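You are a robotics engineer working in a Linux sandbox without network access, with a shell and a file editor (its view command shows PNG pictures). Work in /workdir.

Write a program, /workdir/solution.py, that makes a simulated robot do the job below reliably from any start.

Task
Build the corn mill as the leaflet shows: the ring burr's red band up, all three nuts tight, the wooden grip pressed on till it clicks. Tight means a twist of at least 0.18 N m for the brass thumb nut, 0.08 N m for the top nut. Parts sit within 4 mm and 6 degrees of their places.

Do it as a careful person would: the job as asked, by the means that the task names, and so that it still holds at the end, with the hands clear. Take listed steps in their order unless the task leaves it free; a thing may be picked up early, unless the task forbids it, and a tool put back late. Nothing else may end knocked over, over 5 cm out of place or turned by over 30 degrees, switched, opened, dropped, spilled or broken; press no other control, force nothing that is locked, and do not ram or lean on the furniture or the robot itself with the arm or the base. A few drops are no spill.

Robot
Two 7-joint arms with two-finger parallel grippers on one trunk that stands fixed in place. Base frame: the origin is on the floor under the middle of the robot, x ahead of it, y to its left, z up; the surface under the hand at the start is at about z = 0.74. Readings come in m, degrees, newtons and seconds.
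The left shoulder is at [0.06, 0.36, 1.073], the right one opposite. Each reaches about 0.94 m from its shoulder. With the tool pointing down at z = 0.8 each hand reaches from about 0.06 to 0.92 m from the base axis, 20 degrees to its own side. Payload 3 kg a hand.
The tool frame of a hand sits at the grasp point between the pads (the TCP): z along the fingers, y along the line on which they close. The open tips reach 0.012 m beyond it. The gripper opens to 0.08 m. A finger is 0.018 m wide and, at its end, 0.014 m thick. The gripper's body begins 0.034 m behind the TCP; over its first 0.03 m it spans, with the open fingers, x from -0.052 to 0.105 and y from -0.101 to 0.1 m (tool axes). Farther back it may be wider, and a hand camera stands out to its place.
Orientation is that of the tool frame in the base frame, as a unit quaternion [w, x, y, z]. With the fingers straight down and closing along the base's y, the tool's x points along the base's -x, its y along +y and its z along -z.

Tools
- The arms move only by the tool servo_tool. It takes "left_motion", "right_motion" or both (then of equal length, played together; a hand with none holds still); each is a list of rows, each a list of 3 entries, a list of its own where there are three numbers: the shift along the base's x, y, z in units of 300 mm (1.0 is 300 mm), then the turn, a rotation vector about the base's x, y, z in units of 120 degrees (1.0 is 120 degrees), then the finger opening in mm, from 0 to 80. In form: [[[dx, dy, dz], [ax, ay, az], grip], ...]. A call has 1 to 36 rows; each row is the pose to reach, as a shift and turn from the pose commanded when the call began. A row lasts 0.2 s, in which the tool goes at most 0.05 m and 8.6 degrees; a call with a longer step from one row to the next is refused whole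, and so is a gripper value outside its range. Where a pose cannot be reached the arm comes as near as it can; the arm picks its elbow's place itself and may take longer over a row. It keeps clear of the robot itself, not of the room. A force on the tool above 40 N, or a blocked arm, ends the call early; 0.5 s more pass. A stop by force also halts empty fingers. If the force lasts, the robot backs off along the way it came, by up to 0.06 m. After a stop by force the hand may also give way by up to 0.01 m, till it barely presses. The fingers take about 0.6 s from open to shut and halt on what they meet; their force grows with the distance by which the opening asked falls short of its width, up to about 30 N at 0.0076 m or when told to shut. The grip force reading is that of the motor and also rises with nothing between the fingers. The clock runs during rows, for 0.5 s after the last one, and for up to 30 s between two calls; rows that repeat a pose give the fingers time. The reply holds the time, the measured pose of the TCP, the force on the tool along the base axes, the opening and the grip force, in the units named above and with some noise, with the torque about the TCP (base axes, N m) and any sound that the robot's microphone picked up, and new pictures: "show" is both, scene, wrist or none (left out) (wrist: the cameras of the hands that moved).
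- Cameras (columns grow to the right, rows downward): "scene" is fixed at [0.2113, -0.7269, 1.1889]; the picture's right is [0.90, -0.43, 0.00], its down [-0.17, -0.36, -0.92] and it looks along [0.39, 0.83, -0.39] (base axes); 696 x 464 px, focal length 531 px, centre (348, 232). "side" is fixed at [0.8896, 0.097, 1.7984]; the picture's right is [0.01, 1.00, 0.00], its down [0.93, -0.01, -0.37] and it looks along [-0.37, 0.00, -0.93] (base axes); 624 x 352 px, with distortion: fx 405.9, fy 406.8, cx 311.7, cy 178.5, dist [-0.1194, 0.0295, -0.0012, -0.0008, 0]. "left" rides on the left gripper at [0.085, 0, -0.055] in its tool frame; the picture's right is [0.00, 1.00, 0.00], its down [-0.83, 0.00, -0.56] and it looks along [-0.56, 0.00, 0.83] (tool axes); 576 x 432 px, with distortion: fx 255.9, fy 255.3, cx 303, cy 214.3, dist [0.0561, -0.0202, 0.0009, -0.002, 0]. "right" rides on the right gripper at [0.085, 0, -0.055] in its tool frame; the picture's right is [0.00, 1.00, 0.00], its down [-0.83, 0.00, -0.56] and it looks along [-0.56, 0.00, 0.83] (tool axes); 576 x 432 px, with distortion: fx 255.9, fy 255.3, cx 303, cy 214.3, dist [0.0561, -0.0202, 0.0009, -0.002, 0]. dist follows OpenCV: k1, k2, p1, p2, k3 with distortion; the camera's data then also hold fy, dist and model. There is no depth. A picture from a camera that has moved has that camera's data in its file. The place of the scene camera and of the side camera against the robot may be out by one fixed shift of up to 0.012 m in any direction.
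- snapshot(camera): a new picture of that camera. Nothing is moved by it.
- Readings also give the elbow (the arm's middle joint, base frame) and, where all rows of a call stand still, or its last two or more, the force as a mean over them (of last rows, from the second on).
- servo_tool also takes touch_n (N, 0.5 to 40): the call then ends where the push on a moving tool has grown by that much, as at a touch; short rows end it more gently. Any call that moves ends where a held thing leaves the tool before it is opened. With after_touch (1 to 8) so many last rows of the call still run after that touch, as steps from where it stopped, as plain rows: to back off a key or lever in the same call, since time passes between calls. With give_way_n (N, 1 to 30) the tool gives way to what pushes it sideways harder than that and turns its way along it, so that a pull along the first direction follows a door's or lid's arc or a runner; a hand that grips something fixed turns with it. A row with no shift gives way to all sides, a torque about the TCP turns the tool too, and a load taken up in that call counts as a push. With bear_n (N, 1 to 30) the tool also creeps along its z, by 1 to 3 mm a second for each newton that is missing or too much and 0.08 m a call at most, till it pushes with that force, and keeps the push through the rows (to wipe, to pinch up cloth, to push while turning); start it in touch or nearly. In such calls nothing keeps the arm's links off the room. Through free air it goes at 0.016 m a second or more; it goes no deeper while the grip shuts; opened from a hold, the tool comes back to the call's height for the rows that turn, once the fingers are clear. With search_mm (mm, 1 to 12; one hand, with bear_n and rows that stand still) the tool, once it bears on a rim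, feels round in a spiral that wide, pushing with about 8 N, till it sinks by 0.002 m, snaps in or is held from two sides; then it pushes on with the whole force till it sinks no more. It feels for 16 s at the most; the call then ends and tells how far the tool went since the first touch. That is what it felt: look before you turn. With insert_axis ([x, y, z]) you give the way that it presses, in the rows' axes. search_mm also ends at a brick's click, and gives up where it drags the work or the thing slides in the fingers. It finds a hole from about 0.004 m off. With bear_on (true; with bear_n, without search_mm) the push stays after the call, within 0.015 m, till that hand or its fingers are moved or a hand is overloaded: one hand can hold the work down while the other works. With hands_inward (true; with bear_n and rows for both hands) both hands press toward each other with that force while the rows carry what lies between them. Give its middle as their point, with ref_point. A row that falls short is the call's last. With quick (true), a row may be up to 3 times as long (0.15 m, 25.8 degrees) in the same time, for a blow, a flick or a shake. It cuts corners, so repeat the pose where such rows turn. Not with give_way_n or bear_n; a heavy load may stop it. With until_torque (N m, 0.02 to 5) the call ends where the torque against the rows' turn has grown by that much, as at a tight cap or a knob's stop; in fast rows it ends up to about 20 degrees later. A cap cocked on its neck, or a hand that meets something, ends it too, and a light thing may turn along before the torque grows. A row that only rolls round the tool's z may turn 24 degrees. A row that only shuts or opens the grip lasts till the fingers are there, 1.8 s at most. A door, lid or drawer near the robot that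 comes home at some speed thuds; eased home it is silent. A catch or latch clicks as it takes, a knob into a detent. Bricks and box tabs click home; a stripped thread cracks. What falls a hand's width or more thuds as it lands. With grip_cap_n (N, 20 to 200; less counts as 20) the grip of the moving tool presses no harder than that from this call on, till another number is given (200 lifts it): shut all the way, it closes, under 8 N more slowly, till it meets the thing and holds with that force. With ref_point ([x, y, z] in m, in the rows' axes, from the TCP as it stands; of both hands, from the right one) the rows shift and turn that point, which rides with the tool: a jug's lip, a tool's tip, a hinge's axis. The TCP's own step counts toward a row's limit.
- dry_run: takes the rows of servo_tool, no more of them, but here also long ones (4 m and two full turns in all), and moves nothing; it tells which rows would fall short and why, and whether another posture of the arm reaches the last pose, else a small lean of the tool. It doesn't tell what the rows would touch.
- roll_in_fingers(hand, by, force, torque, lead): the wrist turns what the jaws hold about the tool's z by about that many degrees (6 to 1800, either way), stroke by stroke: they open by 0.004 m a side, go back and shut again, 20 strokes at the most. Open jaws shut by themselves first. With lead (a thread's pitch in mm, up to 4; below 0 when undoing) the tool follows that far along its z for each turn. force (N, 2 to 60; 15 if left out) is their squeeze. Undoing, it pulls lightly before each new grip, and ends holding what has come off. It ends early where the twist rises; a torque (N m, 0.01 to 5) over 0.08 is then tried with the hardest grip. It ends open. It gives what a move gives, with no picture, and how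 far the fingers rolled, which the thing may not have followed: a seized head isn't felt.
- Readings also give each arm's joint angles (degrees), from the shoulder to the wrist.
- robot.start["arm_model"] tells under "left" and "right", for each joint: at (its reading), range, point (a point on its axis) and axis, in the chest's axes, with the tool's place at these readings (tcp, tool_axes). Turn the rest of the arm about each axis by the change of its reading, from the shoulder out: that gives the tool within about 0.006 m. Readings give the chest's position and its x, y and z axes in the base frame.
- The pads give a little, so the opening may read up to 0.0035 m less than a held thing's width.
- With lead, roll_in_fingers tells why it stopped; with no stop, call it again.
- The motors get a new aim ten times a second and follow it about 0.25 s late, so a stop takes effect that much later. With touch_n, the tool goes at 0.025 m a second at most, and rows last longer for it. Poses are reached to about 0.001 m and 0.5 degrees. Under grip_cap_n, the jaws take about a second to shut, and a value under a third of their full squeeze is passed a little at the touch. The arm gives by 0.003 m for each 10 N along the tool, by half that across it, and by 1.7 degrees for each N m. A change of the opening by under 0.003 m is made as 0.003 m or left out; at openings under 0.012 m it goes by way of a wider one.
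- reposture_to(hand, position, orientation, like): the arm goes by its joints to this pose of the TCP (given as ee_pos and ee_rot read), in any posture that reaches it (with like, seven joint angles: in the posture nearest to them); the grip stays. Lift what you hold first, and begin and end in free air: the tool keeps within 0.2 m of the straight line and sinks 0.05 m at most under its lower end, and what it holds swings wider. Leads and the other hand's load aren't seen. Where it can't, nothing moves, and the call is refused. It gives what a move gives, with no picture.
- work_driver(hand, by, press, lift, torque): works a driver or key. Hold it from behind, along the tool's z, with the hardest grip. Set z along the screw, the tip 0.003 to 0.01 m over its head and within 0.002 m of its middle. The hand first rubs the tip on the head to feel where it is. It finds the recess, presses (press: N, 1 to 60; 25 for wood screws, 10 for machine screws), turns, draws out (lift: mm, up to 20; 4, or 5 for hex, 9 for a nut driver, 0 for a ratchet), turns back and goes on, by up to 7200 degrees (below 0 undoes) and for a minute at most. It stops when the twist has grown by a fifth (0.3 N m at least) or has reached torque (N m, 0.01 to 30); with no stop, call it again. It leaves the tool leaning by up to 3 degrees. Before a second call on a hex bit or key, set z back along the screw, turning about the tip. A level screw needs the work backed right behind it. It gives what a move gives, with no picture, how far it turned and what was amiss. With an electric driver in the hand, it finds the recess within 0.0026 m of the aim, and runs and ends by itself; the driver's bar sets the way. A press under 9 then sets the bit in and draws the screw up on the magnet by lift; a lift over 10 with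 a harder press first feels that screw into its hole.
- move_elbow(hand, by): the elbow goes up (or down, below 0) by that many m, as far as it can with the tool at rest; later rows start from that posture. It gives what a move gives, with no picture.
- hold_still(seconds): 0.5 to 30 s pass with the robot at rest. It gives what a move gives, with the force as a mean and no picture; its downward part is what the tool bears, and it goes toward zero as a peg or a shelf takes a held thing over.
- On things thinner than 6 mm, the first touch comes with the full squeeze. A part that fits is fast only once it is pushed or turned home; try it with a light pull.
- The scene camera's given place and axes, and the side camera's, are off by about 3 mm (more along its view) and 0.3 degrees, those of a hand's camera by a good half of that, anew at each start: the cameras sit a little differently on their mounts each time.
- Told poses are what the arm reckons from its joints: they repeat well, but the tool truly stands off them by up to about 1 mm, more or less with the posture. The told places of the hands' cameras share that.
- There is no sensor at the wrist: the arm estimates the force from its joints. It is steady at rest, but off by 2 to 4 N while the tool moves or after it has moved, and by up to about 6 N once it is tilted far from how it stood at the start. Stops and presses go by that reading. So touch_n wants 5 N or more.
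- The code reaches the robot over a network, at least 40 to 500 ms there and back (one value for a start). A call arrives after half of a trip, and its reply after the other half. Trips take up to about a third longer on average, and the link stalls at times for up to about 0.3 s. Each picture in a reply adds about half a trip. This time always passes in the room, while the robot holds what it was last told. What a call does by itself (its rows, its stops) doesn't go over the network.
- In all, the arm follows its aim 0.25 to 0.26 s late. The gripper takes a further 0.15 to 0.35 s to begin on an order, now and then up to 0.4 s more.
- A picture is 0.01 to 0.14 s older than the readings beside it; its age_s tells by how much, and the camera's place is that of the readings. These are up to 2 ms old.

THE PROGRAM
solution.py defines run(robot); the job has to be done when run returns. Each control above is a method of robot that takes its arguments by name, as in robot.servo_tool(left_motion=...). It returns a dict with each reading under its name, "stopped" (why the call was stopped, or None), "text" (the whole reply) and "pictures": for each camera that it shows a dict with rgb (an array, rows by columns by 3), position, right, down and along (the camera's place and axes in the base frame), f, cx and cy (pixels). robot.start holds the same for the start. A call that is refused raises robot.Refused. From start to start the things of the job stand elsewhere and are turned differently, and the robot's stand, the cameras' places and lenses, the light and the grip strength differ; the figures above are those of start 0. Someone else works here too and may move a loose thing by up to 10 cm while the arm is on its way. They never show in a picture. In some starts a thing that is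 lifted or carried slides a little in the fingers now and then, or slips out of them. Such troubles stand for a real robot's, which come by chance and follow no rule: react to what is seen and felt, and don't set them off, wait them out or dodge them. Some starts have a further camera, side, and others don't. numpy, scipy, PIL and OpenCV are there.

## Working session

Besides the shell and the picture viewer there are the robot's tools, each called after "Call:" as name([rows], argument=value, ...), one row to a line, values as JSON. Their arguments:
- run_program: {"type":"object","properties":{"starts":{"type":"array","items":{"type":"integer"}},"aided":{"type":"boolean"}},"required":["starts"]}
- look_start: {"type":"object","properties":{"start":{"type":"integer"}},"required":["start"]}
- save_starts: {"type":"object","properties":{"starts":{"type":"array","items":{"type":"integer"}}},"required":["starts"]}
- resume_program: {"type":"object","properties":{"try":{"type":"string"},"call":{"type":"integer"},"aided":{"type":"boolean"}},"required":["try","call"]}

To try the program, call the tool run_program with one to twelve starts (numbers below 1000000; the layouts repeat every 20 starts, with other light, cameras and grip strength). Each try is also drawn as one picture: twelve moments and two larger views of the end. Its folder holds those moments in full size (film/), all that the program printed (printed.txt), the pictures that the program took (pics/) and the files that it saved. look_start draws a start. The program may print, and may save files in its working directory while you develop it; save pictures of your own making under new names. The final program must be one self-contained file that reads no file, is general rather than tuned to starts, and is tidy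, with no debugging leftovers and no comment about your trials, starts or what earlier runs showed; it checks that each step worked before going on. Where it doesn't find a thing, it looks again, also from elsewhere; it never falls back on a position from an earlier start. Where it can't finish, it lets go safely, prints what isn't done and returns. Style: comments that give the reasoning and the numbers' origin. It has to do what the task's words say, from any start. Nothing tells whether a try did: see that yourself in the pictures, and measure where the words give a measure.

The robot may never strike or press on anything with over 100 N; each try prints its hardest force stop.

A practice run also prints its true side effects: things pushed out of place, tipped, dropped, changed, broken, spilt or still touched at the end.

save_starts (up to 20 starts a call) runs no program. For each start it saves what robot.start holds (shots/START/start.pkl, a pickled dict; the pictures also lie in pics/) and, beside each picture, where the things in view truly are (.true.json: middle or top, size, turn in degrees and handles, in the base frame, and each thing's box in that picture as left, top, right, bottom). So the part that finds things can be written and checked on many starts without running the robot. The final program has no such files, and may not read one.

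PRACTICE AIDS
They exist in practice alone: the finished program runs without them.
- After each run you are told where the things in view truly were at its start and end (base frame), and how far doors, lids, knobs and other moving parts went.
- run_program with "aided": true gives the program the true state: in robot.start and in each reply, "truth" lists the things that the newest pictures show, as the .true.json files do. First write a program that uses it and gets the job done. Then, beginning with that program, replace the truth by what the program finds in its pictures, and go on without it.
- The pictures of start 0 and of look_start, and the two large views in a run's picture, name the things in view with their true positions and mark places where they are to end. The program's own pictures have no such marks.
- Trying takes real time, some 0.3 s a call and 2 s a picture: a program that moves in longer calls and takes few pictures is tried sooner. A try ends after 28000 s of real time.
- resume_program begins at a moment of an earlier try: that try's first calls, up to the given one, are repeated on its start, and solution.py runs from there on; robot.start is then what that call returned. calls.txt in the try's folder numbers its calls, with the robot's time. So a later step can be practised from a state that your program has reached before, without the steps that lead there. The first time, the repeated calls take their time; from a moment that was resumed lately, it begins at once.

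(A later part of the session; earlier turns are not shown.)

```bash
cd /workdir; cat src/g_porter.py
```

```text
# ---------------------------------------------------------------- finding, taking and putting down loose parts

@dataclass(eq=False)
class Hold:
    """A way to take a part."""
    width: float  # what the opening then reads, mm
    tool: np.ndarray  # the tool's pose in the part's axes
    cost: float = 0.0
    spare: float = 0.0  # how much wider than usual the fingers open, mm

    @property
    def opening(self):
        """For the way down to the part. Fingers that only press on it are shut all along."""
        return self.width and self.width + 14 + self.spare

    @property
    def release(self):
        return self.width + 8 + self.spare


@dataclass
class Plan:
    cost: float
    hold: Hold
    pick: Option
    place: Option = None


HOVER, NEAR = 60, 28  # mm over the hold: from where the hand looks at a part before it takes it
ABOVE_MILL = TABLE + 215 * MM  # the spindle's top is at 193 mm
FINGERS_ABOVE_MILL = ABOVE_MILL + 15 * MM  # for the TCP
IN_STAND = shift(z=6)  # the spindle's pose in its block


def cheapest(plans):
    return min(plans, key=lambda plan: plan.cost, default=None)


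def passes(part, pose, tool, opening):
    """Can the open hand go straight down to a part, or up from it?"""
    return all(apart(hand_shape(round(opening)), raised(tool, height), part.shape, pose) > 1 * MM
               for height in (0, 8, 16, 25, 40))


def landings(part, offset):
    """The poses over the base's origin in which a part that is held so can be let go, the most upright first.

    The hand tilts by 75 degrees at most. Where it would touch the table, the part falls the last mm. One that was
    upside down needs two such turns, and from a lean of 100 degrees it stays on its side for the second.
    """
    by_ends = abs(offset[1, 2]) > 0.7
    upright = 0 if by_ends else math.degrees(math.atan2(offset[0, 2], -offset[2, 2]))
    hands = [hand_down(0, tilt)
             for tilt in np.linspace(*np.clip([upright, upright - math.copysign(100, upright)], -75, 75), 21)]
    if by_ends and not part.waists:  # a bar on its edge falls flat from a lean of 29 degrees on
        hands = [turn("x", math.copysign(33, offset[1, 2])) @ hand_down()]
    for hand in hands:
        pose = part.shape.laid(hand @ offset, np.zeros(2))
        fall = max(0.0, 2 * MM - hand_shape(30).height(pose @ inverse(offset)))
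        if fall < 9 * MM:
            yield moved(pose, UP * fall)


def turning_holds(part):
    """Holds on a part that has fallen over; those cost least that leave it most upright.

    The fingers close along the level line across its axis, so that it rises as the hand tilts the other way. Where
    there is no room for that, they take a short part by its ends, just to bring it into the open.
    """
    pose, shape, holds = part.pose, part.shape, []
    bearing, steep = math.degrees(math.atan2(pose[1, 2], pose[0, 2])), abs(pose[2, 2])
    if not part.waists and steep > 0.7:  # a flat part that lies askew is held as usual
        return [replace(hold, tool=twist @ hold.tool) for hold in part.holds for twist in part.turns]
    grasps = [(width, apply(pose, UP * z * MM) + y * MM * turn("z", bearing + side)[:3, 1], side)
              for width, y, z in part.waists for side in range(0, 360, 30 if steep > 0.99 else 180)]
    length = shape.solids[0].high[2]
    if length < 40 * MM and (steep < 0.35 or not part.waists):
        top = apply(pose, np.r_[shape.middle[:2], length / 2]) + UP * shape.high[1]
        grasps += [(length / MM, top + UP * (-8 if part.waists else 2) * MM, side) for side in (90, 270)]
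    for (width, place, side), tilt in product(grasps, range(-60, 61, 10) if part.waists else (0,)):
        tool = moved(hand_down(bearing + side, tilt), place)
        rise = max(0.0, 2 - hand_shape(80).height(tool) / MM)  # up to 13 mm, the pads still reach the part's axis
        hold = Hold(width, inverse(pose) @ raised(tool, rise))
        landing = next(landings(part, inverse(hold.tool)), None)
        if rise < 13 and landing is not None and passes(part, pose, pose @ hold.tool, hold.opening) and (
                not part.waists or passes(part, landing, landing @ hold.tool, hold.release)):
            tilted = 2 + 2 * (landing @ hold.tool)[2, 2]  # 0 for a hand that ends upright, 2 for a level one
            hold.cost = lean_of(landing) / 5 + (rise + part.shape.height(landing) / MM) / 3 + tilted
            holds.append(hold)
    return holds


def rakes(part, ahead):
    """Places for the shut fingers close behind a part that has fallen over, to push it ahead over the table."""
    pose, bearing = part.pose, math.degrees(math.atan2(ahead[1], ahead[0]))
    for yaw, tilt in product(range(0, 360, 90), (0, 25, 50, -20)):
        tool = moved(hand_down(bearing + yaw, tilt), apply(pose, part.shape.middle))
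        tool = raised(tool, 2.5 - hand_shape(0).height(tool) / MM)
        starts = (moved(tool, -back * MM * ahead) for back in range(12, 100, 3))
        if (start := next((each for each in starts if passes(part, pose, each, 0)), None)) is not None:
            yield Hold(0, inverse(pose) @ moved(start, -3 * MM * ahead), cost=abs(tilt) / 25)


class Porter:
    def __init__(self, robot, things, mill):
        readings = dict(robot.start)
        self.robot, self.things, self.mill = robot, things, mill
        self.arms = [Arm(robot, side, readings) for side in ("left", "right")]
        self.eyes = Eyes(robot, self.arms, things)
        self.planner = Planner(self.arms, things, mill)
        self.tries = Counter()  # how often an arm or a hold has been tried in this step
        self.last_sides = np.zeros((2, 3))  # the tool's y in the last two views
        self.slid = Counter()  # how often a hand has slid each thing over the table

    # -------- looking

    def survey(self, leaflet, wall):
        """Each hand looks at its half of the table twice, from well above the leaflet's top (0.27 m)."""
        views = {arm: [] for arm in self.arms}
        for x, y, z, tilt in ((0.45, 0.28, 1.18, 40), (0.56, 0.22, 1.20, 15)):  # the camera's place
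            for arm, sign in zip(self.arms, (1, -1)):
                arm.set_grip(80)
                tool = moved(hand_down(0, tilt), [x, y * sign, z]) @ shift(*-self.eyes.mounts[arm][:3, 3] / MM)
                self.planner.hop(arm, arm.kinematics.easiest(tool))
            for arm in self.arms:
                views[arm].append((self.eyes.shoot(arm), arm.pose))
        for arm in self.arms:
            self.eyes.calibrate(arm, [self.robot.start["pictures"][arm.side]] + [shot for shot, _ in views[arm]])
        pictures = [self.eyes.develop(arm, *view) for arm in self.arms for view in views[arm]]
        bare, viewed = map_table(pictures)
        self.eyes.table = find_table(bare, viewed)
        wall.pose = on_table(self.eyes.table[1, 0], 0)
        leaflet.pose = self.eyes.measure(leaflet, find_leaflet(bare, self.eyes.table), pictures, 9, (-1.5, 0, 1.5)).pose
        wall.lost = leaflet.lost = False
        self.eyes.search(self.missing(), pictures)

    def missing(self):
        return [thing for thing in self.things if thing.lost and thing.tint]

    def view(self, point, distance, tilts=(30, 10)):
        """A picture of a point, from a side that a hand gets to well and hasn't just looked from; else None."""
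        ahead = apply(self.eyes.mounts[self.arms[0]], np.array([0, 0, distance]))
        hands = [hand_down(yaw, tilt) for yaw in range(0, 360, 45) for tilt in tilts]
        tools = [moved(hand, point - apply(hand, ahead)) for hand in hands]
        sides = np.array([hand[:3, 1] for hand in hands])
        stale = 2 * (sides @ self.last_sides.T).max(1)
        options = self.planner.options(self.arms, [[raised(tool, HOVER), tool] for tool in tools], 80)
        for option in sorted(options, key=lambda option: option.cost + stale[option.number])[:4]:
            with suppress(NoWay):
                self.planner.start(option)
                option.arm.set_grip(80)
                option.arm.advance(option.way[-1], 10)
                self.last_sides = np.array([self.last_sides[1], sides[option.number]])
                return self.eyes.look(option.arm)
        return None

    def seek_in_stand(self, part):
        """The spindle may have slid back into its block."""
        last = part.pose
        self.find(part.stand)
        part.ride_on(part.stand)
        part.offset = IN_STAND
        picture = self.view(apply(part.pose, part.shape.middle), 0.25, (10, -10))
        if not (picture and self.locate(part, picture)):
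            part.pose = last
            part.lose()

    def seek_fallen(self, part, picture):
        """Looks closely, from three sides, at what might be a fallen part in a picture."""
        for spot in self.eyes.spots(part, [picture])[:4]:
            close = [self.view(spot, 0.18 + part.shape.radius, (10, -10)) for _ in range(3 * part.lost)]
            if any(close):
                self.eyes.examine(part, spot, [*filter(None, close), picture])

    def find(self, thing):
        """Looks for a lost thing where it was last, and then all over the table."""
        if thing.lost and thing.stand:
            self.seek_in_stand(thing)
        low, high = self.eyes.table
        places = [np.array([x, y, TABLE]) for x in (low[0] + 0.18, high[0] - 0.25)
                  for y in np.linspace(low[1] + 0.15, high[1] - 0.15, 4)]
        if thing.pose is not None:
            last = np.r_[thing.pose[:2, 3], TABLE]
            places = [last] + sorted(places, key=lambda place: np.linalg.norm(place - last))
        for place in places:
            picture = self.view(place, 0.36) if thing.lost else None
            if picture:
                self.eyes.search(self.missing(), [picture])
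                if thing.lost and thing.fell:
                    self.seek_fallen(thing, picture)
        if thing.lost:
            thing.fell = bool(thing.holds)  # the next search reckons with that, too
            raise Trouble(f"the {thing.name} is nowhere to be seen")

    def locate(self, part, picture):
        """Measures a part and what it stands on, and tells whether they are there."""
        if part.root is self.mill:
            self.eyes.measure_mill(self.mill, picture)
        else:
            self.eyes.confirm(part.root, picture)
        if part.root.lost:
            return False
        return part.root is not part.stand or self.eyes.measure_pin(part, picture)

    # -------- choosing an arm, a hold and a way

    def movable(self, *but):
        """The things on the table that a hand can move out of the way."""
        roots = [thing.root for thing in self.planner.standing() if thing.holds]
        return [root for root in roots if not root.lost and root not in [self.mill, *(thing.root for thing in but)]]

    def picks(self, part, hold, arms, onward=lambda tool: [], waiting=(), load=None):
        """Plans to get down to a part. `onward` gives the poses that the hand has to go on to from there."""
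        tools = [part.pose @ twist @ hold.tool for twist in part.turns[:1 if part.fell else None]]
        ways = [[raised(tool, HOVER), raised(tool, NEAR), tool, *onward(tool)] for tool in tools]
        options = self.planner.options(arms, ways, hold.opening, load, [part], self.movable(part, *waiting))
        return [Plan(option.cost + hold.cost + self.tries[option.arm, hold] ** 2 + self.tries[option.arm],
                     hold, option) for option in options]

    def plan_carry(self, part, way, twists):
        """The best arm and hold to pick a part up and to take it along a way, twisted about its axis as suits."""
        plans = []
        for hold in sorted(part.holds, key=lambda hold: hold.cost):
            if plans and cheapest(plans).cost < hold.cost + 1.5:
                break
            ways = [[pose @ twist @ hold.tool for pose in way] for twist in twists]
            places = self.planner.options(self.arms, ways, hold.release, (part.shape, inverse(hold.tool)), [part],
                                          self.movable(part))
            for plan in self.picks(part, hold, {place.arm for place in places}) if places else ():
                place = next(place for place in places if place.arm is plan.pick.arm)
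                plans.append(Plan(plan.cost + place.cost, hold, plan.pick, place))
        return cheapest(plans)

    def plan_slide(self, part, spots, waiting=()):
        """The best way to slide a part straight to one of some spots, which are given best first."""
        holds = [hold for hold in part.slides if self.picks(part, hold, self.arms, waiting=waiting)]
        middle, ignore, plans = apply(part.pose, part.shape.middle), [part, *self.movable()], []
        enough = min(3 * MM, self.planner.room(part.shape, part.pose, ignore) - 2 * MM)  # it may lean on something
        for spot in spots if holds or part.fell else ():
            offset = np.r_[spot - middle[:2], 0]
            path = [moved(part.pose, share * offset) for share in np.linspace(0, 1, 12)]
            if min(self.planner.room(part.shape, pose, ignore) for pose in path) > enough:
                for hold in rakes(part, unit(offset)) if part.fell else holds:
                    plans += self.picks(part, hold, self.arms, lambda tool: [moved(tool, offset)], waiting,
                                        None if part.fell else (part.shape, inverse(hold.tool)))
            if plans and (cheapest(plans).cost < 10 or len(plans) > 40):
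                break
        return cheapest(plans)

    def free_spots(self, part, keep_clear, toll=0.15):
        """Places on the table for a part's middle, the best first: roomy, near, and well within both arms' reach.

        `toll` is how much room a longer way has to gain.
        """
        low, high = self.eyes.table
        points = CELLS[::4, ::4].reshape(-1, 3) + UP * 20 * MM
        placed = [(thing.shape, thing.pose) for thing in self.planner.standing([part])] + list(keep_clear)
        room = np.min([shape.distance(apply(inverse(pose), points)) for shape, pose in placed]
                      + [*(points[:, :2] - low).T, *(high - points[:, :2]).T], 0) - part.shape.radius
        way = np.linalg.norm(points - apply(part.pose, part.shape.middle), axis=1)
        cost = (toll * way - np.minimum(room, 0.09)
                + 0.3 * np.maximum(0, np.linalg.norm((points[:, :2] - [0.55, 0]) * [2, 1], axis=1) - 0.3))
        # A part that has fallen into a corner may have to come out by way of a narrow place.
        usable = (room + part.shape.radius > 30 * MM) & (way > 40 * MM) if part.fell else room > 10 * MM
        spots = []
        for point in points[usable][np.argsort(cost[usable]), :2]:
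            if all(np.linalg.norm(point - spot) > 50 * MM for spot in spots):
                spots.append(point)
        return spots

    # -------- handling

    def surround(self, part, plan):
        """Takes the open fingers down to a part, and looks twice on the way: someone may have moved things."""
        arm, hold = plan.pick.arm, plan.hold
        self.tries.update([arm, (arm, hold)])
        part.pose = planned = part.pose @ part.turns[plan.pick.number]
        arm.set_grip(hold.opening)
        self.planner.start(plan.pick)
        for height in (NEAR, 4):
            picture = self.eyes.look(arm)
            self.locate(part, picture)
            self.eyes.review(picture, part.root)
            if part.root.lost or gap(part.pose, planned) > 10 * MM:
                self.tries.subtract([arm, (arm, hold)])
                raise Trouble(f"the {part.name} isn't where it was")
            tool = part.pose @ hold.tool
            if self.planner.rate([arm.pose, tool], hold.opening, ignore=[part], needed=0)[0] == np.inf:
                raise Trouble(f"there is no room beside the {part.name}")
            if arm.advance(raised(tool, height), 5) > 4:
                raise Trouble(f"the hand met something on its way to the {part.name}")
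        arm.move(tool, 2)

    def pinch(self, part, plan):
        """Shuts the fingers on a part; their opening tells whether they got it."""
        arm = plan.pick.arm
        self.surround(part, plan)
        arm.set_grip(0)
        if not -5 < arm.opening - plan.hold.width < 3:  # the pads give by up to 3.5 mm
            arm.set_grip(plan.hold.opening)
            if part.root is not self.mill:
                part.lose()
            raise Trouble(f"the fingers didn't get the {part.name}")
        return arm

    def take(self, part, plan):
        """Lifts a part. A look before that tells how it sits in the fingers, as its height is still known."""
        arm = self.pinch(part, plan)
        if part.base is None:
            found = self.eyes.measure(part, part.pose, [self.eyes.look(arm)], 4)
            part.pose = found.pose if found.support > FOUND else part.pose
        lift = max(HOVER, (ABOVE_MILL - part.pose[2, 3]) / MM if part.root is self.mill else 0)
        part.ride_on(arm)
        arm.held, arm.release = part, max(plan.hold.release, part.holds[0].release)
        arm.move(raised(arm.pose, lift), 15)
        return arm

    def slide(self, part, plan):
        arm = self.pinch(part, plan)
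        start = arm.pose
        arm.move(moved(start, plan.pick.way[-1][:3, 3] - plan.pick.way[-2][:3, 3]), 8, touch_n=15)
        part.pose = moved(part.pose, arm.pose[:3, 3] - start[:3, 3])
        self.slid[part] += 1
        arm.set_grip(plan.hold.opening)
        arm.move(raised(arm.pose, HOVER))
        if part.fell:
            part.lose()
        else:
            self.eyes.confirm(part, self.eyes.look(arm))

    def plan_landing(self, arm, keep_clear):
        """Where the held part goes: back into its stand, or on a free spot. Gives that stand, the pose and the way."""
        part, spots = arm.held, self.free_spots(arm.held, keep_clear)[:12]
        wanted = 90 if part.stand else 0  # what needs a stand is laid flat
        attitudes = sorted(landings(part, part.offset), key=lambda landing: abs(lean_of(landing) - wanted))
        choices = ((None, [moved(turn("z", yaw) @ landing, [*spot, 0]) for yaw in range(0, 360, 30)])
                   for landing in attitudes for spot in spots)
        if part.stand:
            choices = chain([(part.stand, [part.stand.pose @ IN_STAND @ twist for twist in part.turns])], choices)
        for stand, poses in choices:
            ways = [[raised(pose, height) @ inverse(part.offset) for height in (HOVER, 2)] for pose in poses]
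            if options := self.planner.options([arm], ways, arm.release, None if stand else (part.shape, part.offset)):
                return stand, poses[options[0].number], options[0]
        raise Trouble(f"there is no place to put the {part.name} down")

    def put_down(self, arm, keep_clear=()):
        part = arm.held
        stand, pose, option = self.plan_landing(arm, keep_clear)
        self.planner.start(option)
        picture, height = self.eyes.look(arm), part.pose[2, 3]
        with suppress(Trouble):  # then it is lowered as it was taken
            self.eyes.measure_load(part, picture)
        self.eyes.review(picture, stand)
        if stand:
            planned = stand.pose
            self.eyes.confirm(stand, picture)
            pose = stand.pose @ inverse(planned) @ pose
            if stand.lost or gap(stand.pose, planned) > 10 * MM or not arm.lower(raised(pose, -1)):
                raise Trouble(f"the {part.name} doesn't go back into its stand")
        elif self.planner.room(part.shape, pose) < 1.5 * MM:
            raise Trouble(f"the spot for the {part.name} is taken")
        else:  # whether it has slid down the pads, the touch on the table tells better than the picture
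            part.pose = moved(part.pose, UP * max(0.0, height - part.pose[2, 3]))
        stands = stand or arm.sink(raised(pose, -1)) and lean_of(pose) < 4 and part.shape.height(pose) < 3 * MM
        arm.let_go(stand)
        arm.move(raised(arm.pose, HOVER))
        if stands:
            part.pose = pose if stand else part.shape.laid(turn("z", yaw_of(pose)), apply(pose, part.shape.middle))
        if not (stands and self.locate(part, self.eyes.look(arm)) and gap(part.pose, pose) < 10 * MM):
            part.lose()
            self.find(part)

    def plan_lift(self, part, waiting):
        plans = []
        for hold in sorted(turning_holds(part) if part.fell else part.holds, key=lambda hold: hold.cost):
            if plans and cheapest(plans).cost < hold.cost + 0.5:
                break
            plans += self.picks(part, hold, self.arms, waiting=waiting)
        return cheapest(plans)

    def set_aside(self, part, keep_clear=(), waiting=()):
        """Moves a part to a roomy spot, and stands it up. `waiting` are the parts for whose sake that is done."""
        lift = self.plan_lift(part, waiting)
        toll = 0.9 / 3 ** self.slid[part]  # a short slide first; if that didn't help, a longer one
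        plan = lift or self.plan_slide(part, self.free_spots(part, keep_clear, toll), waiting)
        if plan is None:
            # What seems to have fallen is sought anew, as it may be something else. What stands is next treated as
            # fallen, for which there are more holds, and rakes.
            part.lost, part.fell = part.fell, bool(part.holds)
            raise Trouble(f"no hand gets at the {part.name}")
        self.clear(plan.pick.blockers, [*keep_clear, *plan.pick.sweep], [*waiting, part])
        if lift:
            self.put_down(self.take(part, plan), keep_clear)
        else:
            self.slide(part, plan)

    def clear(self, blockers, keep_clear, waiting):
        for blocker in dict.fromkeys(blockers):
            self.set_aside(blocker, keep_clear, waiting)

    def fetch(self, part, way, twists):
        """Brings a part to the start of a way, after clearing that. Gives the arm and the part's twist on the way."""
        for _ in range(6):
            self.find(part.root)
            plan = None if part.fell else self.plan_carry(part, way, twists)
            if plan is None:  # it can't be held as needed, as it stands or lies
                self.set_aside(part)
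            elif blockers := plan.pick.blockers + plan.place.blockers:
                self.clear(blockers[:1], plan.pick.sweep + plan.place.sweep, [])
            else:
                arm = self.take(part, plan)
                self.planner.travel(arm, plan.place.joints)
                return arm, twists[plan.place.number]
        raise Trouble(f"no hand can fit the {part.name}")

    def recover(self):
        """After trouble the hands rise clear, and what they hold goes back on the table."""
        for arm in self.arms:
            if not arm.held and arm.grip == 0 and arm.opening > 1.5:
                arm.set_grip(arm.opening + 14)
            low = (ABOVE_MILL - arm.held.pose[2, 3] if arm.held else FINGERS_ABOVE_MILL - arm.pose[2, 3]) / MM
            if low > 0:
                arm.move(raised(arm.pose, low), touch_n=15)
            if arm.held:
                self.put_down(arm)
```

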